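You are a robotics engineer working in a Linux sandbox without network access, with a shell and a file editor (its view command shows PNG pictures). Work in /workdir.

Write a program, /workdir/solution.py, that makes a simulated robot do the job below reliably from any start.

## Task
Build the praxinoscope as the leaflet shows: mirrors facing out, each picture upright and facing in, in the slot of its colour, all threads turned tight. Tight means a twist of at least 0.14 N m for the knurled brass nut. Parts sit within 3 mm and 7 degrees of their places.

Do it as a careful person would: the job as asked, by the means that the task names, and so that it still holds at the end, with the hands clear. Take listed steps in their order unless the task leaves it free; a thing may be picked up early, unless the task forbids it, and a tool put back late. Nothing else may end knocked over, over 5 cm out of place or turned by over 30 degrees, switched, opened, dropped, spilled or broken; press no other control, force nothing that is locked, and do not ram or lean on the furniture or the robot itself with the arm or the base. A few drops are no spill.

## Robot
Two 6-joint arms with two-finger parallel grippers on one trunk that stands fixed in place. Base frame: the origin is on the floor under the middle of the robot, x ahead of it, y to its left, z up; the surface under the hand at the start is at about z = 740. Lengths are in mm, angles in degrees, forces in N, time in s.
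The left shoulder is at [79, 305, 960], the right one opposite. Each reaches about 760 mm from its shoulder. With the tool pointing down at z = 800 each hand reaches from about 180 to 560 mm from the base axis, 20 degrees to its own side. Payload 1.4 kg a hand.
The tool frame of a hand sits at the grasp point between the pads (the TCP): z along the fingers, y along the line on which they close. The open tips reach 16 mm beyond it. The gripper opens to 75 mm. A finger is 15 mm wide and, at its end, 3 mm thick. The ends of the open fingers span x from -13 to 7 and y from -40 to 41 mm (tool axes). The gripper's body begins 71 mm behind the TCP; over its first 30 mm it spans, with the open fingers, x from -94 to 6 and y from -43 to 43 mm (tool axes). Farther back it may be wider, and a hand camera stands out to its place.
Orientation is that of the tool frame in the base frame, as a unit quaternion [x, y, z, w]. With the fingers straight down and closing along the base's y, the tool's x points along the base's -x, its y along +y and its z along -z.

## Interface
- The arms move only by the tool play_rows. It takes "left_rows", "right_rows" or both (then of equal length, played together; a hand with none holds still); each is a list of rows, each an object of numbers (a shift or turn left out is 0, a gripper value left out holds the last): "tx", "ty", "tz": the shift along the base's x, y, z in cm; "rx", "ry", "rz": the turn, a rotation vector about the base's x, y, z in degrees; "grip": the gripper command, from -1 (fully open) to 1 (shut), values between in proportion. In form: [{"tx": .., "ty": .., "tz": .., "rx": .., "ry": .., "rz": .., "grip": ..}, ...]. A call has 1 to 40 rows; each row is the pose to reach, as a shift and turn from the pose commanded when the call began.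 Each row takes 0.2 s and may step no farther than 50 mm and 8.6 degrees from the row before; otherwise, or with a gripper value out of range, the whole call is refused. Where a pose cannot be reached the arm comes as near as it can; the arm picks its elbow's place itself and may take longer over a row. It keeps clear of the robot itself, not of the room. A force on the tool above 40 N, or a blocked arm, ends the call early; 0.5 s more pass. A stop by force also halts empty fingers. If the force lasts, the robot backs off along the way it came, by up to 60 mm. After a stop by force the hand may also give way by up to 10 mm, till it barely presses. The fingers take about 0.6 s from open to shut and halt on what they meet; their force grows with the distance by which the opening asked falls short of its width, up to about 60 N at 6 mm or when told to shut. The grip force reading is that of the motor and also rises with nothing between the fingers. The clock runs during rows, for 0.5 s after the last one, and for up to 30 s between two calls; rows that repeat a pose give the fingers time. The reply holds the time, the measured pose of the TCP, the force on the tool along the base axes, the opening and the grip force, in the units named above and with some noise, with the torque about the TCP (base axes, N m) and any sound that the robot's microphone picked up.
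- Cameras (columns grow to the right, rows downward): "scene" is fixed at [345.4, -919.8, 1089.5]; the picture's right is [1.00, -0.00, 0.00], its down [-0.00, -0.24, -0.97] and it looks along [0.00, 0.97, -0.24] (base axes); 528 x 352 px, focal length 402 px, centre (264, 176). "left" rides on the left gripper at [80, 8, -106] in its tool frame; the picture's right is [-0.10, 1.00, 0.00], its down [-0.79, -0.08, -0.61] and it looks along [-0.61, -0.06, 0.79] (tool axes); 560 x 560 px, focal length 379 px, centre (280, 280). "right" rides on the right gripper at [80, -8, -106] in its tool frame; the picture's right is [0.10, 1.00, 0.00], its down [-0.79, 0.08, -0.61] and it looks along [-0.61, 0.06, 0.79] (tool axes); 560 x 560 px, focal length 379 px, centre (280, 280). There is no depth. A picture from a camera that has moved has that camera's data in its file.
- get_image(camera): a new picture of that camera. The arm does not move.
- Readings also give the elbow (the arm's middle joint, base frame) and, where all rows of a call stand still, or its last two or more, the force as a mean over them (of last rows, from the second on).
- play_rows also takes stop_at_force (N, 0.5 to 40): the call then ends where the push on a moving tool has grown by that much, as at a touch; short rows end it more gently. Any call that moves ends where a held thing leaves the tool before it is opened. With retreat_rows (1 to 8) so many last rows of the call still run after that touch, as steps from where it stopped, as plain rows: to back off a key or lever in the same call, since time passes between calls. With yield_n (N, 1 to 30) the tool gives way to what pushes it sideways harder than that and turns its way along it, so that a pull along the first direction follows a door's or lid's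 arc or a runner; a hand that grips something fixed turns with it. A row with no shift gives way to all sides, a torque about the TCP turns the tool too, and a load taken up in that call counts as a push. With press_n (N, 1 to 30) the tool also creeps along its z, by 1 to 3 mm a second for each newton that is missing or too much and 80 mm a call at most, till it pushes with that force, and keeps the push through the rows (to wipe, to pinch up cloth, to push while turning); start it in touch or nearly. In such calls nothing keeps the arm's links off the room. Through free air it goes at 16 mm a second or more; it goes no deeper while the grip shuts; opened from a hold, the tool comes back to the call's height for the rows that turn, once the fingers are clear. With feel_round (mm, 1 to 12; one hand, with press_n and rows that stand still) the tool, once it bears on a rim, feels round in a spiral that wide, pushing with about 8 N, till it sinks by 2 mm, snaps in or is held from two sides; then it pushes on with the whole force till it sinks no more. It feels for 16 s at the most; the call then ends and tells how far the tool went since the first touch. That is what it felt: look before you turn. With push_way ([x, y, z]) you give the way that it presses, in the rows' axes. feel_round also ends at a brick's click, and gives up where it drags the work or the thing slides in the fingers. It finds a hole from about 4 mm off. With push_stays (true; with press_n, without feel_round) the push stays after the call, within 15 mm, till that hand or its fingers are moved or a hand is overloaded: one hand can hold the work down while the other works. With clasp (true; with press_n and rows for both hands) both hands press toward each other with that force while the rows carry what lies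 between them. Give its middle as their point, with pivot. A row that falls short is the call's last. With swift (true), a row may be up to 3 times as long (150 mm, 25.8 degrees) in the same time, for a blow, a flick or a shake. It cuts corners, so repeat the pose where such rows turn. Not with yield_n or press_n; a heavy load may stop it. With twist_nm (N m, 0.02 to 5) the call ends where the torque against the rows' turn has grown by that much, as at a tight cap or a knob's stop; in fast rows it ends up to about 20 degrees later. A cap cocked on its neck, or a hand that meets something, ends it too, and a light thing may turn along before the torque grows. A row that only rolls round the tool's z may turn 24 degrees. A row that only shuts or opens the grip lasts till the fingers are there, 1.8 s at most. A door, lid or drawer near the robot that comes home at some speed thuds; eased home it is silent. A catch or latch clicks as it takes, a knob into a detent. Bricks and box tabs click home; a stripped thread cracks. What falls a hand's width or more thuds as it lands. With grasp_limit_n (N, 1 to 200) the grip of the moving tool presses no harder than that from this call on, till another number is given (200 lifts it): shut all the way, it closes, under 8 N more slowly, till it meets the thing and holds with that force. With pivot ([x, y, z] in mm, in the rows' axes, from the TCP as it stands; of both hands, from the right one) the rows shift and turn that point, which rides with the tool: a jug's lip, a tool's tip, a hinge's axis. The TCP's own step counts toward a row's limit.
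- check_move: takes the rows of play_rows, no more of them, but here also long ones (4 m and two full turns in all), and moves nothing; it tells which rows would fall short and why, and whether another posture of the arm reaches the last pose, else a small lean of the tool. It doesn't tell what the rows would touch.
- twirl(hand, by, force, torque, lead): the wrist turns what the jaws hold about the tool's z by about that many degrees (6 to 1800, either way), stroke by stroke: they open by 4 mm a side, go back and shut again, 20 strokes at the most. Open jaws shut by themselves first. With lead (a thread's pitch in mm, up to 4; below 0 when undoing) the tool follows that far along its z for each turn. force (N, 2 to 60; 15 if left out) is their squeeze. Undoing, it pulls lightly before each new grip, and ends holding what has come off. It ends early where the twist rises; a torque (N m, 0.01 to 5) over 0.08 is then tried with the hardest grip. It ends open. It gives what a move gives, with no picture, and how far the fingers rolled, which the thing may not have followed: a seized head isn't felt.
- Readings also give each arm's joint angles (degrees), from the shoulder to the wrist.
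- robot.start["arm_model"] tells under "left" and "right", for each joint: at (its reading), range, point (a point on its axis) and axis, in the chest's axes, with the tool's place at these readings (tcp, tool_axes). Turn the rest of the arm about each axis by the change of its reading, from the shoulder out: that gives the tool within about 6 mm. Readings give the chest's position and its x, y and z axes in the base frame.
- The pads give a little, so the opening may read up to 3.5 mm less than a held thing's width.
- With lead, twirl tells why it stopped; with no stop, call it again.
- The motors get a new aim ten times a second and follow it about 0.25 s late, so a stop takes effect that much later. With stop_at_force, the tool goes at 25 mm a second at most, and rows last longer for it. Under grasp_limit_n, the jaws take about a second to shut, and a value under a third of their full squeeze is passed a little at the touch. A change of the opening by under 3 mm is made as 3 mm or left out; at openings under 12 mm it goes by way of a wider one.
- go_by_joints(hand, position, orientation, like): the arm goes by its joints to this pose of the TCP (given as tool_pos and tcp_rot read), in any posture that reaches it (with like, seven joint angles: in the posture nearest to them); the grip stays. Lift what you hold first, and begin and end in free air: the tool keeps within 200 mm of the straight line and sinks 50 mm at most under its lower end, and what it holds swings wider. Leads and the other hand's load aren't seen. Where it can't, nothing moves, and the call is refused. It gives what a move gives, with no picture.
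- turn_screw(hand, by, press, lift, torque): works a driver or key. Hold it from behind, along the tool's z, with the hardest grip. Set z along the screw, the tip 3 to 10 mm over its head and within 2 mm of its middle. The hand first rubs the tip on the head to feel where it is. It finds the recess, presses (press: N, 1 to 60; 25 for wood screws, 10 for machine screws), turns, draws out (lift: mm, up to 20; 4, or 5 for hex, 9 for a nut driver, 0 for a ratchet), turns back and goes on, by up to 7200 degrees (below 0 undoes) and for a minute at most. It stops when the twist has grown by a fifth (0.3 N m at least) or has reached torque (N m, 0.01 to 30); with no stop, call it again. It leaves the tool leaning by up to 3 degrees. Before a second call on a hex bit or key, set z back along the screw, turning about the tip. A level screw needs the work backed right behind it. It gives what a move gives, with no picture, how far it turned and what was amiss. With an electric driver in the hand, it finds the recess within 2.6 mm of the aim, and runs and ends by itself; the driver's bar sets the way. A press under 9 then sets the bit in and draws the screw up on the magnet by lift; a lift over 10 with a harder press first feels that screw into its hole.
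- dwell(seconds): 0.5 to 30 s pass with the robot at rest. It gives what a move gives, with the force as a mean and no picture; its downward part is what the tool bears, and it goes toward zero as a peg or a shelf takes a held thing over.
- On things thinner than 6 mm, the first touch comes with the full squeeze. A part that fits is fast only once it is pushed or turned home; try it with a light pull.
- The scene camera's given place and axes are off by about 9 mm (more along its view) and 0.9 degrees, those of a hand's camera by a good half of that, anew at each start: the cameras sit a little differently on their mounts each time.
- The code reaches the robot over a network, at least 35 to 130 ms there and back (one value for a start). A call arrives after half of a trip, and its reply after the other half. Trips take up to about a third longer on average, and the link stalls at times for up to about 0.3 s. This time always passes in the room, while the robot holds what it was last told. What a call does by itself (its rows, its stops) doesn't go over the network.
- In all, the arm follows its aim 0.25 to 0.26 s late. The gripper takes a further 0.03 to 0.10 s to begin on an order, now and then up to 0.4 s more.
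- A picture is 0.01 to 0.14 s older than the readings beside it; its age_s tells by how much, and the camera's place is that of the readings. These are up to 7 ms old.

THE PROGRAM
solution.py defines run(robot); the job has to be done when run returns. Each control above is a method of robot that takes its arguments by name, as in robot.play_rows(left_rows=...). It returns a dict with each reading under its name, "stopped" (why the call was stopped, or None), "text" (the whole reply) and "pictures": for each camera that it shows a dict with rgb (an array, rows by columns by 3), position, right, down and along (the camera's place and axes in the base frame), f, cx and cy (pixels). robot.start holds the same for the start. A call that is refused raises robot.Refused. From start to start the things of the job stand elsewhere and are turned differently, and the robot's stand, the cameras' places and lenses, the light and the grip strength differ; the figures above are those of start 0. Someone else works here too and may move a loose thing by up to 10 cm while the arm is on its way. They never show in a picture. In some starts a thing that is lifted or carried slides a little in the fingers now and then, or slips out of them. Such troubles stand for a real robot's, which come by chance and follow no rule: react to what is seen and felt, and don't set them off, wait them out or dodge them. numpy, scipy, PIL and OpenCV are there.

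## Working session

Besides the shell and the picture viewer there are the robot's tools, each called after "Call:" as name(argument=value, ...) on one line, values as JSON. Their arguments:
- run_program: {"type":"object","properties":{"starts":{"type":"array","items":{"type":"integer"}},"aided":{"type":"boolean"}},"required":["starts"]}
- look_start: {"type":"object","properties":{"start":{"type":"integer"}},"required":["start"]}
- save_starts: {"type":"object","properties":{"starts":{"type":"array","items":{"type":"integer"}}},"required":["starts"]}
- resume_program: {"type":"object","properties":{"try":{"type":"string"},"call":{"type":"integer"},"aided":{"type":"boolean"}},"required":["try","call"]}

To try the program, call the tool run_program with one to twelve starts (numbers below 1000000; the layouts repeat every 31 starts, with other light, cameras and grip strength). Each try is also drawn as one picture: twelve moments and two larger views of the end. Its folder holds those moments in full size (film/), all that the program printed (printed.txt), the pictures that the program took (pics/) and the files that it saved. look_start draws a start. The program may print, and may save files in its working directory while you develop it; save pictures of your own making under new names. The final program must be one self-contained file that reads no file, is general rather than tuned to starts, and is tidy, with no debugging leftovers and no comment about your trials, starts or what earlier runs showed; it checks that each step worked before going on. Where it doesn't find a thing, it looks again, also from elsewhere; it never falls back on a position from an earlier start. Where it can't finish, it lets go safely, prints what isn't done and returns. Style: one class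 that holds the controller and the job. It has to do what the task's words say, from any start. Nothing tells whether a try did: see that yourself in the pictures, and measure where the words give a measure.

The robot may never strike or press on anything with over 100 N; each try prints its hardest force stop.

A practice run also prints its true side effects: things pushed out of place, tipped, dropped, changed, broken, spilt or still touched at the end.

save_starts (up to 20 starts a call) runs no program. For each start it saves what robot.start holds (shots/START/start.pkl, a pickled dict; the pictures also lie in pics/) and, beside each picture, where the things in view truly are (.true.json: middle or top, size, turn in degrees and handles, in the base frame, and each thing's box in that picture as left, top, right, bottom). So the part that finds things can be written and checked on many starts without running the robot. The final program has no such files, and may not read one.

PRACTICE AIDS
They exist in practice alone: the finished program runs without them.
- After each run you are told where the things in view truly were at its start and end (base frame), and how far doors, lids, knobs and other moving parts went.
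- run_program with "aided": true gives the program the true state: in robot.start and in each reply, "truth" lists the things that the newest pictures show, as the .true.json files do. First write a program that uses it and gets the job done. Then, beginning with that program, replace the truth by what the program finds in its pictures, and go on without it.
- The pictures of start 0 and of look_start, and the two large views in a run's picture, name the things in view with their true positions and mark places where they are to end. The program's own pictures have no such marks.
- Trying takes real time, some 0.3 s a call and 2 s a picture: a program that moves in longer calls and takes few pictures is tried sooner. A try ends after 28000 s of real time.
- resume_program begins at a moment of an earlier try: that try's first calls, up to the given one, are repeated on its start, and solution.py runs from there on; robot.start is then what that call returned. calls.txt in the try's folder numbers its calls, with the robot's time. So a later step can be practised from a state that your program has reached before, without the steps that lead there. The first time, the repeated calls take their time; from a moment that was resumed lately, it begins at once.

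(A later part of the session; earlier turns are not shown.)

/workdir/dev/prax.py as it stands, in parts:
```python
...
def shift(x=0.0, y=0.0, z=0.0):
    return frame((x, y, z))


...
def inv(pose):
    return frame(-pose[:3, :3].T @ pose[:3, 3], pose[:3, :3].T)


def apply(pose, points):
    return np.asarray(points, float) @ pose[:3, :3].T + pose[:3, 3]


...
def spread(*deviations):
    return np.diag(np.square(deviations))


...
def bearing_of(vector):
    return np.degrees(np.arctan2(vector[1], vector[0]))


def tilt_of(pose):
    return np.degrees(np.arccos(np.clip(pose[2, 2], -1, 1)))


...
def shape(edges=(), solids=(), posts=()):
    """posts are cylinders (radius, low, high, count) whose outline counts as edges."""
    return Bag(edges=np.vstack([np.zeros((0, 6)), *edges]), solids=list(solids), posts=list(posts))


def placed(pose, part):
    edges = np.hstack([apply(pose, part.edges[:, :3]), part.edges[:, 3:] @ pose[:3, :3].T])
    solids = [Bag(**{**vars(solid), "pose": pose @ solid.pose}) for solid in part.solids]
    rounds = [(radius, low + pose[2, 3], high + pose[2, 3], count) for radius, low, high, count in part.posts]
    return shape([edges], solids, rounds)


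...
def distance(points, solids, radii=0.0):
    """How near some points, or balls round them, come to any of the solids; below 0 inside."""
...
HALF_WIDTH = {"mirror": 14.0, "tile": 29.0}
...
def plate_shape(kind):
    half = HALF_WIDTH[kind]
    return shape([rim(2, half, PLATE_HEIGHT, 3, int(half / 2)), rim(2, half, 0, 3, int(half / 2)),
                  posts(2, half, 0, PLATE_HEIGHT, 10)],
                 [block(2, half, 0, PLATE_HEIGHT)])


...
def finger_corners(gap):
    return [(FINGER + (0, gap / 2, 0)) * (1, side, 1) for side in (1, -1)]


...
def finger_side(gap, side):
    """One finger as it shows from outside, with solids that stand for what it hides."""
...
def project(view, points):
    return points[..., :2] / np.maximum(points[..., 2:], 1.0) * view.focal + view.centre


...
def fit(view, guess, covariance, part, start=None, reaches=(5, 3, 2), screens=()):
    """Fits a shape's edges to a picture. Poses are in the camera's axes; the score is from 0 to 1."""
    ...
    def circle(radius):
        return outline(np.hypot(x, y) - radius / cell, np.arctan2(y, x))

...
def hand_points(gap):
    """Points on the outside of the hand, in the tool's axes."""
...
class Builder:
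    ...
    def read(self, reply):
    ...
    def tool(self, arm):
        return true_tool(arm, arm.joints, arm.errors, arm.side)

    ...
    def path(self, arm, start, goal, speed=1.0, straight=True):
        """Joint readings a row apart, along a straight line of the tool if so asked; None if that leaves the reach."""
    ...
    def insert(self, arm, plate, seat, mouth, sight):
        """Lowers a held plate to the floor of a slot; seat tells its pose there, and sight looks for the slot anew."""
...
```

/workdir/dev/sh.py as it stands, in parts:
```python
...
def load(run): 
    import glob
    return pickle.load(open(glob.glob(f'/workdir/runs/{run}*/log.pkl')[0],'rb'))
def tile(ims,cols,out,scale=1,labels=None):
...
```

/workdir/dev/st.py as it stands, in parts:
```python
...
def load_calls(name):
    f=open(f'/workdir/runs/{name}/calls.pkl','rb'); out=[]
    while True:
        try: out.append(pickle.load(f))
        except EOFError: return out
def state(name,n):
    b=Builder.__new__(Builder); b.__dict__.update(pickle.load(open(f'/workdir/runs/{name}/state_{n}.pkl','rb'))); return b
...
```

```bash
cd /workdir; cat dev/lg.sh; cat dev/st.py; sed -n 1,200p runs/053_start77/log.txt | grep -v picture | sed -n 1,70p | cut -c1-200
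```

```text
# usage: lg.sh run_dir first last : log lines between two call numbers
awk -v a=$2 -v b=$3 '{n=substr($1,2)+0; if ($1 ~ /^\[/ && n>=a && n<=b) print}' /workdir/runs/$1/log.txt | grep -v "stops so far" | sed 's/^\[\([0-9]*\) [0-9.]* [0-9]*\]/\1/; s/  */ /g' | awk '/ picture [0-9]/{if($NF!=p) printf "(v%s) ",$NF; p=$NF; next}{print}' | cut -c1-${4:-140}
import sys,glob,pickle,re; sys.path.insert(0,'/workdir/dev')
from prax import *; from rec import *
def load_calls(name):
    f=open(f'/workdir/runs/{name}/calls.pkl','rb'); out=[]
    while True:
        try: out.append(pickle.load(f))
        except EOFError: return out
def state(name,n):
    b=Builder.__new__(Builder); b.__dict__.update(pickle.load(open(f'/workdir/runs/{name}/state_{n}.pkl','rb'))); return b
def checks(name):
    return [(int(m[0]),m[1]) for m in re.findall(r'CHECKPOINT (\d+) (.*)',open(f'/workdir/runs/{name}/log.txt').read())]
def view_at(b,C,n,first=0):
    """first: call number of C[0]"""
    name,k,o=C[n-first]; assert name=='get_image',name
    m=max(i for i in range(n-first) if C[i][0]!='get_image' and not isinstance(C[i][2],str))
    for i in range(max(0,m-3),m+1):
        if C[i][0]!='get_image' and not isinstance(C[i][2],str): b.read(C[i][2])
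    arm=b.arms[k['camera']]; arm.lens=apply(inv(chain(arm,arm.joints)[0]),o['pictures'][arm.name]['position'])
    b.robot=Bag(get_image=lambda camera:o); return b.look(arm)
[13 34.5 40] calibrated right 6 [272.68 -16.11] [ 0.08 -0.02  0.07 -3.91  1.03  4.18]
[27 66.2 71] calibrated left 11 [272.63 -16.11] [ 0.38  0.13 -0.02 -0.03  1.84  1.89]
[27 66.2 101] CHECKPOINT 27 finding the parts
[27 66.2 113] fetch cap left 0.85 46 lean 0.0 [320.21  71.26 754.86]
[29 80.2 121]   sight cap 0.85 181 [-1.7  -3.53  1.35 -0.35 -0.06  0.  ] (0, -4, 0)
[31 81.5 123]   sight cap 0.73 165 [-0.45 -0.32  0.41  0.08  0.07  0.  ] (0, -4, 0)
[34 87.0 126]   before closing [ 0.24 -0.09 -0.46  0.03  0.08 -0.38]
[35 89.4 129]   closed 24.3 [-0.03  0.1  -0.39  0.03  0.03 -0.2 ]
[37 91.0 131]   inspect cap 0.82 139 [ 0.33  0.03 -0.65  0.19 -0.1   0.  ] 0 0
[38 93.9] REPLY stopped in row 5 (left hand): the held thing left the tool; the commanded pose is now the measured one {'stopped in row 5 (left hand)': 'the held thing left the tool; the commanded pos
the foot: the left arm was stopped: stopped in row 5 (left hand): the held thing left the tool; the commanded pose is now the measured one
[38 93.9 137] FAILED the foot the left arm was stopped: stopped in row 5 (left hand): the held thing left the tool; the commanded pose is now the measured one
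[38 93.9 137] CHECKPOINT 38 failed the foot
[43 98.7 143] find cap [318.39  71.88 755.  ] 0
[45 103.0 149] find cap [318.39  71.88 755.  ] 80
[45 103.0 155] fetch cap left 0.85 46 lean 0.0 [320.19  70.95 755.14]
[47 110.2 160]   sight cap 0.84 181 [-1.62 -2.68  0.93 -0.19 -0.04  0.  ] (0, -4, 0)
[49 111.5 162]   sight cap 0.71 165 [-0.63  0.34  0.19  0.15  0.16  0.  ] (0, -4, 0)
[51 115.1 164]   before closing [-0.59 -0.16  0.59  0.01  0.34  0.4 ]
[52 117.5 166]   closed 24.7 [-0.9   0.08  0.68 -0.07  0.27  0.53]
[54 119.1 168]   inspect cap 0.82 140 [ 0.34  0.02 -0.56  0.09  0.03  0.  ] 0 0
[56 126.8 177]   inspect cap 0.86 140 [-0.05  0.01  0.06  0.06 -0.05  0.  ] 0 0
[58 129.4 179]   set down [ 1.93 -1.59  1.68 -0.32 -0.32  0.07]
[62 133.0 184]   sight cap 0.84 181 [ 1.53 -1.11  1.42  0.25 -0.41 -0.  ] (0, -4, 0)
[62 133.0 185] fetch foot left 0.93 28 lean 20.0 [522.34  60.59 754.09]
[64 137.6 189]   sight foot 0.77 143 [-3.12 -1.07  1.74 -0.24  0.06 -0.  ] (0, -4, 0)
[66 138.9 190]   sight foot 0.78 140 [ 0.32 -0.65 -0.18 -0.08 -0.15 -0.  ] (0, -4, 0)
[70 146.4 195]   before closing [-0.25 -0.15 -0.36  0.02 -0.01  0.27]
[71 148.2 199]   closed 7.6 [-0.39  0.09 -0.53 -0.07 -0.03  0.35]
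[73 149.9 203]   inspect foot 0.69 105 [-0.29  0.03 -0.96 -0.14 -0.17  0.05] 0 0
[75 156.1 210]   inspect foot 0.76 105 [ 0.06  0.01 -0.18 -0.03 -0.02  0.01] 0 0
[77 158.9 214]   set down [-2.25  0.91  3.99  0.28  0.49 -0.03]
[81 162.4 221]   sight foot 0.73 146 [-1.68  0.2   1.99 -0.34  0.18 -0.  ] (0, -4, 0)
[81 162.4 221] CHECKPOINT 81 the foot
[81 162.4 223] fetch bearing right 2.41 44 lean 15.0 [ 365.85 -241.75  754.69]
[84 172.9 232]   sight bearing 0.79 74 [-1.98 -0.01  0.79  0.07 -0.05 -0.  ] (0, -4, 0)
[86 174.3 234]   sight bearing 0.83 74 [-0.04 -0.14 -0.36 -0.04  0.02 -0.  ] (0, -4, 0)
the bearing: the fingers met something on their way to the bearing
[88 177.1 239] FAILED the bearing the fingers met something on their way to the bearing
[88 177.1 239] CHECKPOINT 88 failed the bearing
[90 179.5 243] fetch bearing right 2.11 44 lean 15.0 [ 363.83 -241.82  755.12]
[92 182.5 246]   sight bearing 0.83 73 [ 0.26 -0.19  0.34  0.05 -0.03 -0.  ] (0, -4, 0)
[94 183.9 249]   sight bearing 0.8 74 [-0.31  0.61 -0.68 -0.04  0.03 -0.  ] (0, -4, 0)
the bearing: the fingers met something on their way to the bearing
[96 186.8 256] FAILED the bearing the fingers met something on their way to the bearing
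[96 186.8 256] CHECKPOINT 96 failed the bearing
[98 189.2 261] fetch bearing right 1.97 44 lean 15.0 [ 363.8  -241.39  754.79]
[100 192.1 263]   sight bearing 0.83 73 [ 0.22 -0.72  0.79  0.02 -0.05 -0.  ] (0, -4, 0)
[102 193.5 265]   sight bearing 0.78 74 [ 0.12  0.46 -0.86  0.    0.05 -0.  ] (0, -4, 0)
the bearing: the fingers met something on their way to the bearing
[104 196.3 271] FAILED the bearing the fingers met something on their way to the bearing
[104 196.3 271] CHECKPOINT 104 failed the bearing
[106 198.8 276] fetch bearing right 2.06 44 lean 15.0 [ 364.12 -241.66  754.71]
[108 201.7 279]   sight bearing 0.82 73 [-0.11 -0.84  0.69  0.   -0.03 -0.  ] (0, -4, 0)
[110 203.1 281]   sight bearing 0.81 74 [ 0.1   0.56 -0.48 -0.02  0.03 -0.  ] (0, -4, 0)
the bearing: the fingers met something on their way to the bearing
[112 205.9 285] FAILED the bearing the fingers met something on their way to the bearing
[112 205.9 285] CHECKPOINT 112 failed the bearing
[114 208.4 289] fetch bearing right 2.15 44 lean 15.0 [ 364.1  -241.94  754.93]
[116 211.7 293]   sight bearing 0.85 73 [-0.17  0.18  0.39  0.03 -0.02 -0.  ] (0, -4, 0)
[118 213.0 295]   sight bearing 0.8 74 [ 0.1  -0.06 -0.18 -0.05  0.01 -0.  ] (0, -4, 0)
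the bearing: the fingers met something on their way to the bearing
[120 215.9 300] FAILED the bearing the fingers met something on their way to the bearing
[120 215.9 300] CHECKPOINT 120 failed the bearing
[122 218.3 304] fetch bearing right 2.11 44 lean 15.0 [ 364.03 -241.82  755.13]
[124 221.4 307]   sight bearing 0.83 73 [ 0.37 -0.73  0.27  0.05 -0.02 -0.  ] (0, -4, 0)
[126 222.7 309]   sight bearing 0.77 74 [-0.52  0.95  0.32 -0.06  0.05 -0.  ] (0, -4, 0)
the bearing: the fingers met something on their way to the bearing
[128 225.6 314] FAILED the bearing the fingers met something on their way to the bearing
[128 225.6 314] CHECKPOINT 128 failed the bearing
```

```bash
cd /workdir; cat dev/rec.py; cat dev/mv.py; ls runs/053_start77 | head -80
```

```text
import pickle,time,numpy as np,cv2
np.set_printoptions(precision=2,suppress=True,linewidth=220)
class Recorder:
    """Passes calls on to the robot and keeps them for offline replay."""
    def __init__(s,robot):
        s.robot=robot; s.start=robot.start; s.Refused=robot.Refused; s.f=open('calls.pkl','wb'); s.n=0; s.pics=0; s.truth=robot.start.get('truth'); s.last=robot.start
        pickle.dump(('start',{},robot.start),s.f)
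    def watch(s,o):
        seen=s.__dict__.setdefault('seen',{}); hands=[np.array(s.last[h+'_tool_pos']) for h in('left','right')]
        for t in o['truth']:
            c=np.array(t['centre']); held=min(np.linalg.norm(c-h) for h in hands)<65
            if t['name'] in('drum mirror','picture tile'):
                key=(t['name'],*(c/8).round())
                if s.n>seen.get('odd',0) and not held and (t['tilt']>3 or min(abs(c[2]-781),abs(c[2]-834))>1.5) and key not in seen: print(f'[{s.n}] WATCH odd',t['name'],c,t['tilt'],flush=True); seen[key]=1; seen['odd']=s.n+3
            else:
                if t['name'] in seen and not held and not seen[t['name']][1] and np.linalg.norm(seen[t['name']][0]-c)>3: print(f'[{s.n}] WATCH moved',t['name'],seen[t['name']][0],c,t['tilt'],flush=True)
                seen[t['name']]=(c,held)
    def __getattr__(s,name):
        def call(**kw):
            try: o=getattr(s.robot,name)(**kw)
            except s.Refused as e: pickle.dump((name,kw,str(e)),s.f); print("REPLY refused",name,e,flush=True); raise
            pickle.dump((name,kw,o),s.f); s.f.flush(); s.n+=1; s.pics+=name=='get_image'
            if 'clock' in o and 'left_tool_pos' in o: s.last=o
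            if o.get('truth'): s.truth=o['truth']; s.watch(o)
            odd={k:v for k,v in o.items() if not k.startswith(('left_','right_','chest','left joints','right joints')) and k not in('clock','text','pictures','truth','stopped','taken')}
            if o.get('stopped') or odd: print(f'[{s.n} {o.get("clock")}] REPLY',o.get('stopped'),odd,flush=True)
            return o
        return call
def calls(run):
    import glob
    f=open(glob.glob(f'/workdir/runs/{run}*/calls.pkl')[0],'rb'); out=[]
    while True:
        try: out.append(pickle.load(f))
        except EOFError: return out
class Refused(Exception): pass
class End(BaseException): pass
class Replay:
    Refused=Refused
    def __init__(s,run): s.c=calls(run); s.start=s.c[0][2]; s.n=0; s.pics=0; s.truth=s.start.get('truth'); s.last=s.start
    def __getattr__(s,name):
        def call(**kw):
            s.n+=1
            if s.n>=len(s.c) or s.c[s.n][0]!=name: raise End(f'replay ends at {s.n}')
            o=s.c[s.n][2]; s.pics+=name=='get_image'
            if isinstance(o,str): raise Refused(o)
            if o.get('truth'): s.truth=o['truth']
            if 'left_tool_pos' in o: s.last=o
            return o
        return call
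import sys,glob,cv2,numpy as np
from sh import tile
# usage: mv.py run cols scale x0 x1 y0 y1 n...
run=sys.argv[1]; cols=int(sys.argv[2]); sc=float(sys.argv[3]); x0,x1,y0,y1=map(int,sys.argv[4:8]); ims=[]; lab=[]
for a in sys.argv[8:]:
    r,n=(a.split(':') if ':' in a else (run,a))
    ims.append(cv2.imread(glob.glob(f'/workdir/runs/{r}/v{int(n):03d}.jpg')[0])[y0:y1,x0:x1,::-1]); lab.append(a)
tile(ims,cols,'/workdir/dev/m1.png',sc,lab)
calls.pkl
calls.txt
film
film.png
log.txt
pics
printed.txt
solution.py
state_104.pkl
state_112.pkl
state_120.pkl
state_128.pkl
state_136.pkl
state_144.pkl
state_152.pkl
state_160.pkl
state_27.pkl
state_38.pkl
state_81.pkl
state_88.pkl
state_96.pkl
v001.jpg
v002.jpg
v003.jpg
v004.jpg
v005.jpg
v006.jpg
v007.jpg
v008.jpg
v009.jpg
v010.jpg
v011.jpg
v012.jpg
v013.jpg
v014.jpg
v015.jpg
v016.jpg
v017.jpg
v018.jpg
v019.jpg
v020.jpg
v021.jpg
v022.jpg
v023.jpg
v024.jpg
v025.jpg
v026.jpg
v027.jpg
v028.jpg
v029.jpg
v030.jpg
v031.jpg
v032.jpg
v033.jpg
v034.jpg
v035.jpg
v036.jpg
v037.jpg
```

```bash
cd /workdir/dev; export OMP_NUM_THREADS=1; cat > t_short.py <<'EOF'
from st import *
def trace(run,s0,first,last):
    C=load_calls(run); b=state(run,s0)
    for n in range(s0+1,last+1):
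        name,k,o=C[n]
        if name=='get_image': continue
        b.read(o)
        if n<first: continue
        arm=b.left if ('left_rows' in k or k.get('hand')=='left') else b.right
        t=b.tool(arm); rows=k.get(arm.name+'_rows',[{}])
        print(n,arm.name,len(rows),np.array([rows[-1].get(a,0) for a in('tx','ty','tz')])*10,'tool',t[:3,3],'yaw',round(bearing_of(-t[:3,0])),'lean',round(180-tilt_of(t)),'tips',apply(t,np.vstack(finger_corners(arm.gap)))[:,2].min().round(1),'F',o[arm.name+'_wrist_force'],'q',arm.joints.round(1),'gap',arm.gap)
    return b,C
if __name__=='__main__':
    b,C=trace(sys.argv[1],*map(int,sys.argv[2:5]))
EOF
python3 t_short.py 053_start77 81 82 104; python3 mv.py 053_start77 2 0.55 0 1120 0 900 18 19 20 21; grep -n picture ../runs/053_start77/log.txt | sed -n 15,24p
```

```text
82 left 17 [-78.52 419.58  68.45] tool [249.72 438.9  987.88] yaw 35 lean 0 tips 971.2 F [-4.1, -5.0, -4.0] q [-36.9   1.1 102.1  76.2  87.9  -3.6] gap 27.4
83 right 16 [ 130.66  197.66 -159.81] tool [ 377.76 -229.79  829.86] yaw 42 lean 15 tips 812.8 F [-8.6, -3.7, 0.9] q [ 18.   44.1  83.6  69.7  95.4 -27.6] gap 44.1
85 right 3 [-11.69  -6.83 -41.01] tool [ 369.02 -233.14  792.96] yaw 42 lean 15 tips 775.9 F [0.2, -0.4, 3.9] q [ 17.8  46.1  89.3  61.9  95.4 -27.9] gap 44.1
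87 right 3 [ -3.92  -4.45 -18.65] tool [ 367.42 -234.56  782.15] yaw 43 lean 15 tips 765.2 F [1.8, 2.0, 6.5] q [ 17.6  46.9  90.7  59.6  95.4 -28.6] gap 44.1
88 right 4 [14.14 17.2  61.65] tool [ 373.36 -227.88  823.06] yaw 43 lean 15 tips 806.1 F [-1.5, -0.3, -1.7] q [ 18.5  44.4  85.   68.4  95.3 -27.5] gap 44.1
89 right 1 [0 0 0] tool [ 373.96 -227.55  824.03] yaw 42 lean 15 tips 806.9 F [-0.4, -0.5, -2.9] q [ 18.5  44.2  85.   68.4  95.3 -27.3] gap 55.1
90 right 4 [ 4.46  7.28 37.39] tool [ 378.87 -219.06  859.56] yaw 42 lean 16 tips 842.4 F [-1.0, -0.5, -2.4] q [ 19.5  43.1  78.4  76.5  95.3 -26. ] gap 55.1
91 right 2 [ -5.58 -12.61 -40.18] tool [ 378.88 -225.81  835.55] yaw 42 lean 14 tips 818.4 F [2.1, 1.7, 2.7] q [ 18.3  43.3  83.3  70.   95.3 -27.4] gap 44.1
93 right 3 [ -8.73  -8.93 -40.25] tool [ 369.39 -235.06  793.74] yaw 43 lean 15 tips 776.8 F [-0.9, 0.6, 2.4] q [ 17.4  45.9  89.6  61.8  95.3 -28.5] gap 44.1
95 right 3 [ -4.33  -2.81 -18.98] tool [ 368.29 -235.92  782.  ] yaw 43 lean 15 tips 765.0 F [2.9, 1.4, 6.9] q [ 17.4  47.   90.6  59.6  95.3 -28.8] gap 44.1
96 right 4 [15.   15.79 61.85] tool [ 375.96 -227.62  822.88] yaw 42 lean 15 tips 805.9 F [1.9, 0.7, -4.5] q [ 18.4  44.7  84.3  68.6  95.2 -27.4] gap 44.1
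97 right 1 [0 0 0] tool [ 376.27 -227.4   823.21] yaw 42 lean 15 tips 806.2 F [3.1, 0.4, -1.6] q [ 18.4  44.7  84.2  68.7  95.2 -27.4] gap 55.1
98 right 4 [ 5.93  8.84 36.76] tool [ 382.66 -219.08  859.15] yaw 42 lean 16 tips 842.0 F [-1.0, -0.8, -2.8] q [ 19.3  44.   76.9  77.1  95.2 -26.2] gap 55.1
99 right 2 [ -6.5  -11.95 -34.95] tool [ 375.39 -224.17  831.86] yaw 43 lean 15 tips 814.8 F [0.1, 0.0, 0.7] q [ 18.7  43.5  84.   69.6  95.2 -27.2] gap 44.1
101 right 3 [-10.24  -9.83 -44.6 ] tool [ 369.15 -234.94  792.37] yaw 42 lean 15 tips 775.4 F [-0.9, 0.6, 3.1] q [ 17.4  46.   89.6  61.6  95.2 -28.3] gap 44.1
103 right 3 [ -3.89  -3.03 -19.16] tool [ 368.83 -235.59  781.19] yaw 43 lean 14 tips 764.2 F [1.2, 2.3, 7.1] q [ 17.4  46.9  90.9  59.1  95.2 -28.6] gap 44.1
104 right 4 [14.96 16.25 61.12] tool [ 375.34 -227.39  821.85] yaw 42 lean 15 tips 804.9 F [-0.4, -0.3, -2.5] q [ 18.4  44.5  84.9  68.   95.  -27.5] gap 44.1
48:[81 162.4 221]       picture 15
52:[84 172.9 232]       picture 16
54:[86 174.3 234]       picture 17
60:[92 182.5 246]       picture 18
62:[94 183.9 249]       picture 19
63:[96] WATCH odd picture tile [ 416. -272.  781.] 7
69:[100 192.1 263]       picture 20
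71:[102 193.5 265]       picture 21
77:[108 201.7 279]       picture 22
79:[110 203.1 281]       picture 23
```

View /workdir/dev/m1.png

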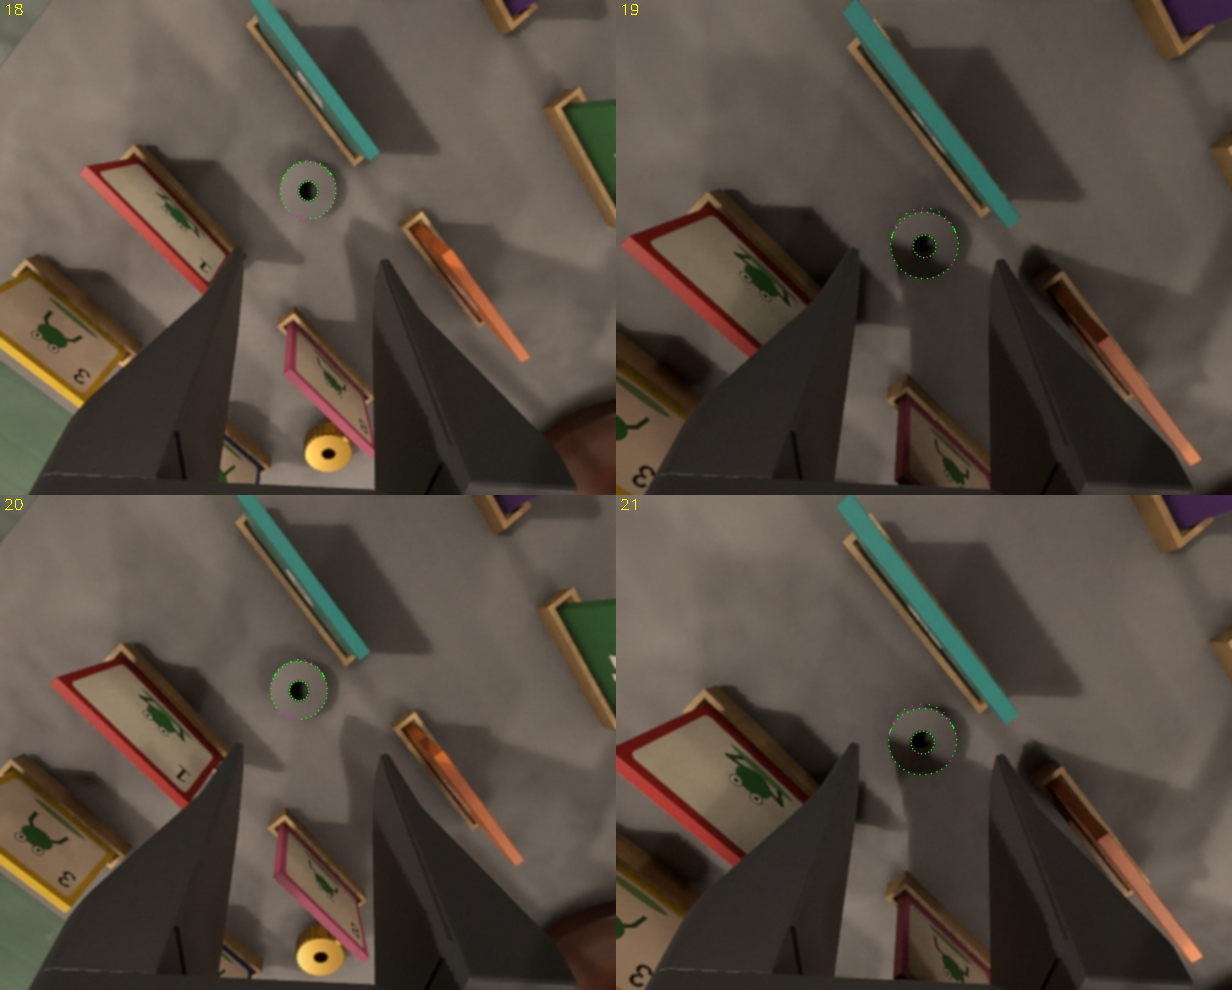

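```bash
cd /workdir/dev; export OMP_NUM_THREADS=1; cat > t_room.py <<'EOF'
from st import *
def rooms(run,s0,ns):
    C=load_calls(run); b=state(run,s0)
    for n in range(s0+1,max(ns)+1):
        name,k,o=C[n]
        if name=='get_image': continue
        b.read(o)
        if n not in ns: continue
        arm=b.left if ('left_rows' in k or k.get('hand')=='left') else b.right
        t=b.tool(arm); hp=hand_points(arm.gap); P=apply(t,hp)
        out=[]
        for p in b.plates:
            if p.rack:
                s=placed(b.board@p.rack.pose,plate_shape(p.kind)).solids
                d=np.array([distance(q[None],s) for q in P]) if distance(P,s)<15 else None
                if d is not None: out.append((p.name,(b.board@p.rack.pose)[:2,3].round(),d.min().round(1),hp[d.argmin()].round()))
        print(run,n,'tool',t[:3,3],round(bearing_of(-t[:3,0])),'gap',arm.gap,'F',o[arm.name+'_wrist_force']); [print('    ',x) for x in out]
        for x in out:
            s=[p for p in b.plates if p.name==x[0]][0]
            top=apply(inv(t)@b.board@s.rack.pose,[(0,y,52) for y in(-HALF_WIDTH[s.kind],HALF_WIDTH[s.kind])]); print('      top corners in tool',x[0],top.round().tolist())
if __name__=='__main__': rooms(sys.argv[1],int(sys.argv[2]),list(map(int,sys.argv[3:])))
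EOF
python3 t_room.py 053_start77 81 87 95 103; sh lg.sh 053_start73 56 112 170; sh lg.sh 053_start76 56 80 170;  sh lg.sh 053_start88 70 90 170
```

```text
053_start77 87 tool [ 367.42 -234.56  782.15] 43 gap 44.1 F [1.8, 2.0, 6.5]
     ('tile 2', array([ 342., -169.]), np.float64(9.4), array([  6.,  38., -30.]))
     ('tile 1', array([ 413., -271.]), np.float64(11.2), array([-23., -25., -11.]))
     ('tile 8', array([ 417., -172.]), np.float64(11.6), array([-65.,  25., -50.]))
      top corners in tool tile 2 [[1.0, 45.0, -26.0], [-39.0, 86.0, -36.0]]
      top corners in tool tile 1 [[18.0, -79.0, -20.0], [-22.0, -38.0, -31.0]]
      top corners in tool tile 8 [[-50.0, -8.0, -39.0], [-90.0, 33.0, -50.0]]
053_start77 95 tool [ 368.29 -235.92  782.  ] 43 gap 44.1 F [2.9, 1.4, 6.9]
     ('tile 5', array([ 338., -269.]), np.float64(14.4), array([ 5., 22., 16.]))
     ('tile 2', array([ 342., -169.]), np.float64(10.5), array([  6.,  38., -30.]))
     ('tile 1', array([ 413., -271.]), np.float64(9.6), array([-23., -25., -11.]))
     ('tile 8', array([ 417., -172.]), np.float64(10.7), array([-65.,  25., -50.]))
      top corners in tool tile 5 [[69.0, -24.0, -7.0], [29.0, 17.0, -18.0]]
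      top corners in tool tile 2 [[1.0, 47.0, -26.0], [-39.0, 88.0, -37.0]]
      top corners in tool tile 1 [[18.0, -77.0, -21.0], [-22.0, -36.0, -32.0]]
      top corners in tool tile 8 [[-51.0, -6.0, -39.0], [-90.0, 34.0, -50.0]]
053_start77 103 tool [ 368.83 -235.59  781.19] 43 gap 44.1 F [1.2, 2.3, 7.1]
     ('tile 2', array([ 342., -169.]), np.float64(9.8), array([  6.,  38., -30.]))
     ('tile 1', array([ 413., -271.]), np.float64(9.3), array([-23., -25., -11.]))
     ('tile 8', array([ 417., -172.]), np.float64(10.0), array([-65.,  25., -50.]))
      top corners in tool tile 2 [[2.0, 47.0, -27.0], [-38.0, 88.0, -37.0]]
      top corners in tool tile 1 [[18.0, -77.0, -21.0], [-21.0, -36.0, -32.0]]
      top corners in tool tile 8 [[-50.0, -6.0, -40.0], [-90.0, 35.0, -50.0]]
57 inspect foot 0.82 102 [ 0.15 0.04 -0.18 -0.04 -0.14 0.02] 0 0
(v9) 59 set down [-7.93 1.99 4.58 0.4 1.38 -0.26]
63 sight foot 0.81 131 [-8.89 1.71 2.5 -0.56 0.18 -0. ] (0, -4, 0)
(v10) 63 CHECKPOINT 63 the foot
63 fetch bearing right 3.35 34 lean 15.0 [ 359.19 -164.18 755.21]
66 sight bearing 0.79 74 [-2.27 0.52 0.52 -0.02 0.03 -0. ] (0, -4, 0)
(v11) 68 sight bearing 0.53 75 [-0.35 0.15 -0.19 -0.08 -0.05 -0. ] (-9, -9, 0)
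(v12) 71 before closing [-0.11 0.49 -0.26 0.2 0.37 -0.22]
[72] WATCH odd picture tile [ 398. -242. 781.] 4
72 closed 23.0 [ 0.01 0.46 -0.47 0.19 0.34 -0.23]
74 inspect bearing 0.58 50 [-0.35 0.03 -0.11 0. -0.06 0. ] 3 0
(v13) [76] WATCH odd picture tile [ 402. -142. 781.] 7
76 inspect bearing 0.56 49 [-0.1 -0.05 0.29 -0.02 -0.04 -0. ] 0 0
(v14) 76 sight foot 0.79 130 [-3.14 4.96 -1.36 0.84 0.11 0. ] (0, -4, 0)
79 inspect bearing 0.55 49 [-0.09 -0.02 0.07 -0.03 0.02 -0.01] 0 0
(v15) 79 sight foot 0.82 116 [-0.4 0.17 0.46 0.01 0.05 0. ] (0, -4, 0)
83 dipped -3.7
84 thread [0. 0.] -10.68
85 slide 66.25 [ 0.04 -0.17]
86 slide 47.54 [ 0.15 -0.39]
87 slide 29.34 [ 0.35 -0.86]
88 slide 11.31 [ 0.35 -0.86]
89 slide -1.35 [ 0.5 -0.69]
90 slide -1.21 [ 0.56 -0.68]
94 sight foot 0.64 191 [ 0.61 -1.16 0.11 -0.1 0.18 0. ] (0, -4, 0)
(v16) 94 CHECKPOINT 94 the bearing
97 sight foot 0.63 211 [ 3.59 -4.47 -1.39 -0.7 -0.46 -0. ] (0, -4, 0)
(v17) 97 fetch drum left 0.36 44 lean 5.0 [499.25 457.87 755.75]
99 sight drum 0.81 485 [-1.22 -0.19 0.39 0.06 0.24 0.16] (0, -4, 0)
(v18) 101 sight drum 0.81 454 [-0.15 0.9 0.09 0.2 0.05 -0.05] (0, -4, 0)
(v19) 103 FAILED the drum the fingers met something on their way to the drum
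103 CHECKPOINT 103 failed the drum
107 sight foot 0.69 197 [-0.43 0.98 1.35 0.05 0.03 -0. ] (0, -4, 0)
(v20) 107 fetch drum left 0.36 44 lean 5.0 [499.47 459.4 756.23]
109 sight drum 0.82 483 [ 0.25 -0.89 -0.11 -0.2 0.04 0.05] (0, -4, 0)
(v21) 111 sight drum 0.8 450 [-0.33 0.81 -0.37 0.15 -0.01 0.03] (0, -4, 0)
(v22) 
57 set down [-7.42 2.17 4.37 0.39 1.25 -0.03]
61 sight foot 0.83 135 [-8.12 2.31 2.77 -0.4 -0.03 0. ] (0, -4, 0)
(v10) 61 CHECKPOINT 61 the foot
61 fetch bearing right 3.75 34 lean 15.0 [ 248.34 -262.39 754.7 ]
64 sight bearing 0.81 74 [-1.37 -0.84 1.26 0.05 -0.05 -0. ] (0, -4, 0)
(v11) 66 sight bearing 0.7 75 [-0.14 0.31 -0.68 -0.02 -0.01 0. ] (0, -4, 0)
(v12) 70 before closing [ 2.86 3.78 -0.19 -0.81 1.03 -0.11]
[71] WATCH odd picture tile [ 288. -179. 781.] 7
71 closed 22.9 [ 2.36 3.11 -0.22 -0.52 0.97 -0.23]
73 inspect bearing 0.57 51 [-0.4 0.04 0.21 -0.03 -0.13 -0.01] 3 0
(v13) [75] WATCH odd picture tile [ 289. -280. 781.] 7
76 inspect bearing 0.6 51 [-0.58 0.11 0.43 0.01 0.08 -0.01] 0 0
(v14) 76 sight foot 0.72 133 [-3.29 6.65 -0.7 0.96 0.16 0. ] (-4, 0, 0)
70 before closing [-0.66 0.17 -1.02 0.56 0.05 -0.23]
71 closed 7.7 [-1.04 0.48 -1.32 0.45 -0.03 0.02]
73 inspect foot 0.72 113 [ 0.29 0.06 -0.73 0.16 -0.09 -0.06] 0 0
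(v13) 75 inspect foot 0.76 113 [-0.02 -0.04 0.02 0.03 -0.09 -0.01] 0 0
(v14) 77 set down [-4.72 3.08 4.15 0.64 0.9 -0.18]
81 sight foot 0.76 146 [-4.48 1.96 1.74 -0.24 0.07 -0. ] (0, -4, 0)
(v15) 81 CHECKPOINT 81 the foot
81 fetch bearing left 1.12 44 lean 15.0 [420.93 134.47 756.13]
83 sight bearing 0.8 74 [-2.18 -0.73 -0.73 0.05 0.01 0. ] (0, -4, 0)
(v16) 85 sight bearing 0.8 75 [ 1.45 0.92 -0.14 0.04 -0.01 -0. ] (0, -4, 0)
(v17) [87] WATCH odd drum mirror [471. 215. 781.] 7
88 before closing [ 0.02 0.19 -1.01 -0.23 0.3 -0.58]
89 closed 22.8 [-0.87 -1.15 -2.28 0.02 0.07 -0.45]
```

```bash
cd /workdir/dev; export OMP_NUM_THREADS=1; cat sh.py; cat > /tmp/obs.py <<'EOF'
import sys; sys.path.insert(0,'/workdir/dev')
from st import *; from sh import tile
fs=sorted(glob.glob('/workdir/runs/053_start8[157]/obs_*.pkl')); ims=[]; lab=[]
for f in fs[:12]:
    d=pickle.load(open(f,'rb')); v=Bag(**d['view']); T=inv(v.pose)@d['tool']; p=project(v,apply(T,(-25,0,-35))).astype(int)
    im=np.pad(v.rgb.astype(np.float32),((150,150),(150,150),(0,0)))[p[1]+150-100:p[1]+150+100,p[0]+150-100:p[0]+150+100]
    ims.append((np.clip(im/140,0,1)**0.7*255).astype(np.uint8)); lab.append(str(inv(T)[:3,3].round()))
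tile(ims,4,'/workdir/dev/m1.png',1.7,lab)
EOF
python3 /tmp/obs.py
```

```text
import pickle,cv2,numpy as np,sys
def load(run): 
    import glob
    return pickle.load(open(glob.glob(f'/workdir/runs/{run}*/log.pkl')[0],'rb'))
def tile(ims,cols,out,scale=1,labels=None):
    ims=[cv2.resize(np.ascontiguousarray(i),None,fx=scale,fy=scale,interpolation=cv2.INTER_CUBIC if scale>=1 else cv2.INTER_AREA) for i in ims]
    h=max(i.shape[0] for i in ims); w=max(i.shape[1] for i in ims)
    rows=(len(ims)+cols-1)//cols
    M=np.zeros((rows*h,cols*w,3),np.uint8)
    for k,i in enumerate(ims):
        M[k//cols*h:k//cols*h+i.shape[0],k%cols*w:k%cols*w+i.shape[1]]=i
        cv2.putText(M,str(labels[k] if labels else k),(k%cols*w+3,k//cols*h+14),0,0.5,(255,255,0),1)
    cv2.imwrite(out,M[...,::-1])
def P(o): return o['pictures'][o['cam']]
def plot(panels,out,W=1700,H=280):
    ims=[]
    for series in panels:
        im=np.full((H,W,3),255,np.uint8); lo=min(np.min(s) for s in series); hi=max(np.max(s) for s in series); hi+=1e-9
        Y=lambda y:int(H-10-(y-lo)/(hi-lo)*(H-20))
        for y in np.linspace(lo,hi,5): cv2.line(im,(0,Y(y)),(W,Y(y)),(220,220,220)); cv2.putText(im,'%.2f'%y,(0,Y(y)+4),0,.4,(0,0,0))
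        for s,c in zip(series,[(255,0,0),(0,160,0),(0,0,255),(0,0,0),(255,0,255),(0,200,200)]):
            p=np.array([(50+i*(W-60)//max(1,len(s)-1),Y(y)) for i,y in enumerate(s)],np.int32); cv2.polylines(im,[p],False,c,1,cv2.LINE_AA)
            for q in p: cv2.circle(im,tuple(map(int,q)),2,c,-1)
        ims.append(im)
    cv2.imwrite(out,np.vstack(ims)[...,::-1])
```

View /workdir/dev/m1.png

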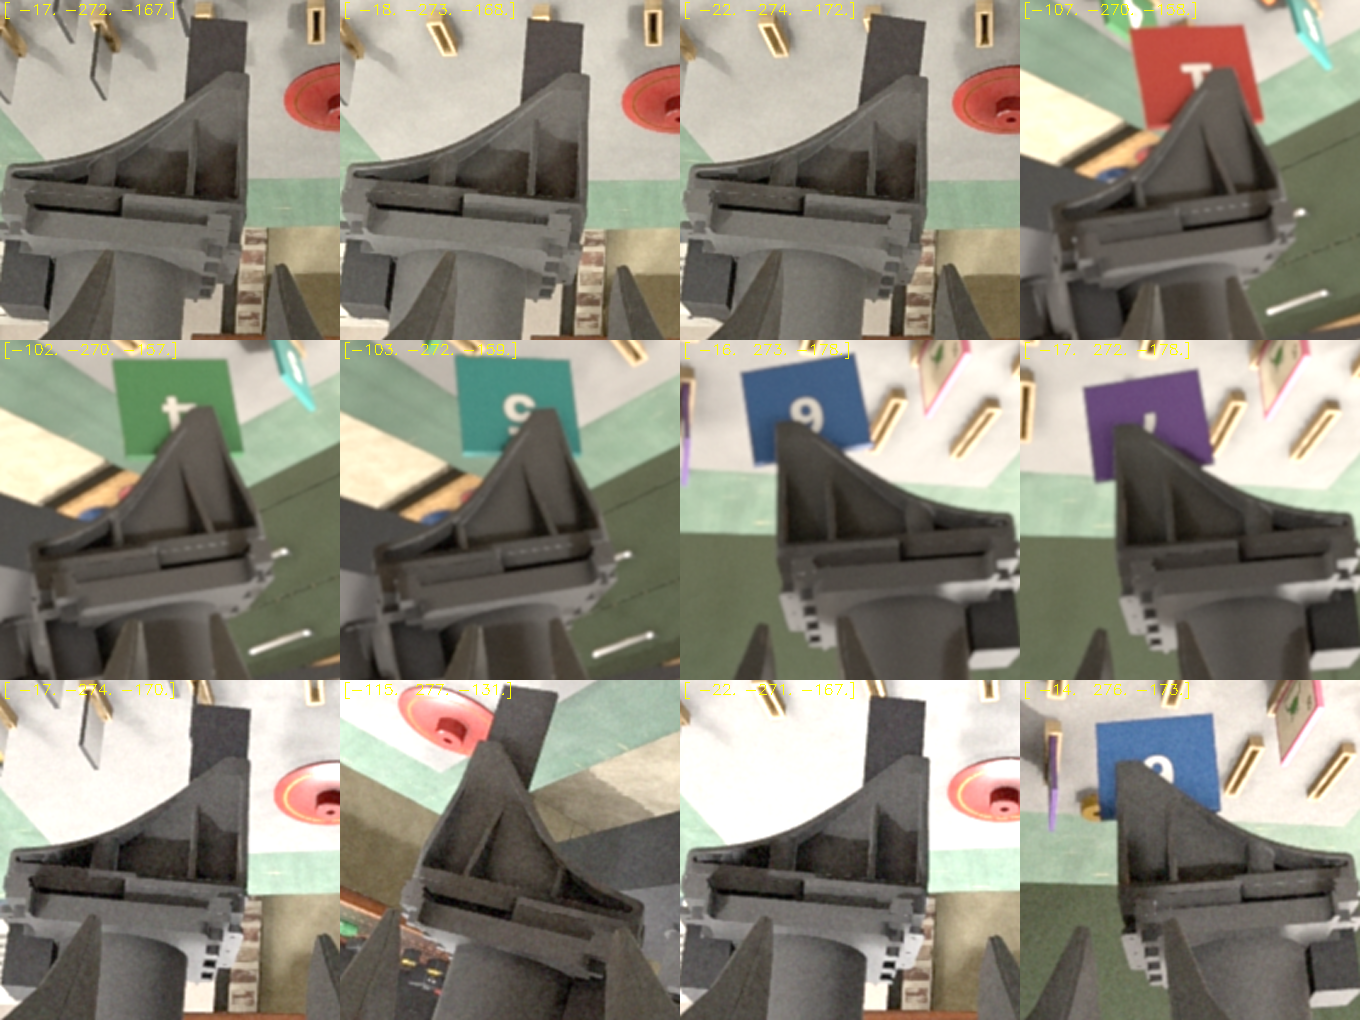

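```bash
cd /workdir/dev; export OMP_NUM_THREADS=1; cat > /tmp/obs2.py <<'EOF'
import sys; sys.path.insert(0,'/workdir/dev')
from st import *; from sh import tile
fs=sorted(glob.glob('/workdir/runs/053_start8[157]/obs_*.pkl')); ims=[]; lab=[]; keep=[]
for f in [fs[i] for i in (0,4,8,9,6,11)]:
    d=pickle.load(open(f,'rb')); v=Bag(**d['view']); v.rgb=v.rgb.astype(np.float32); guess=inv(v.pose)@d['tool']; side=np.sign(inv(guess)[1,3])
    finger=finger_side(d['gap'],side)
    hand=max((fit(v,guess,spread(4,3,4,.5,.5,.5),shape([finger.edges]),guess@shift(x,0,z),(6,4,2,2)) for x,z in product((0,-4,4),repeat=2)),key=lambda f:f.score)
    T=hand.pose; p=project(v,apply(T,(-40,0,-25))).astype(int); S=4; H=80
    im=np.pad(v.rgb,((150,150),(150,150),(0,0)))[p[1]+150-H:p[1]+150+H,p[0]+150-H:p[0]+150+H]
    im=cv2.resize((np.clip(im/150,0,1)**0.7*255).astype(np.uint8),None,fx=S,fy=S,interpolation=cv2.INTER_CUBIC)
    def draw(P,c):
        q=((project(v,apply(T,(np.array(P,float)+(0,d['gap']/2,0))*(1,side,1)))-p+H+.5)*S).astype(np.int32); cv2.polylines(im,[q],False,c,1,cv2.LINE_AA); [cv2.circle(im,tuple(map(int,x)),2,c,-1) for x in q]
    draw([(-5.21,0.05,16.08),(-70,3.5,-55)],(255,0,0))
    draw([(-5.3,2.5,16.4),(-41,7.5,-18),(-58,9,-31),(-75,11,-40),(-92,13,-46)],(0,255,0))
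    draw([(5.8,2.5,16.4),(5.8,5.85,0.35),(6.16,7.55,-10.6),(6.2,17.9,-35.4),(6.2,27,-55),(-92,27,-55)],(0,255,255))
    draw([(-16,7.5,-10.6),(-16,17.9,-35.4),(-16,27,-55)],(255,255,0))
    ims.append(im); lab.append(str(inv(T)[:3,3].round())+' %.2f'%hand.score)
tile(ims,3,'/workdir/dev/m1.png',0.8,lab)
EOF
python3 /tmp/obs2.py
```

```text
(no output)
```

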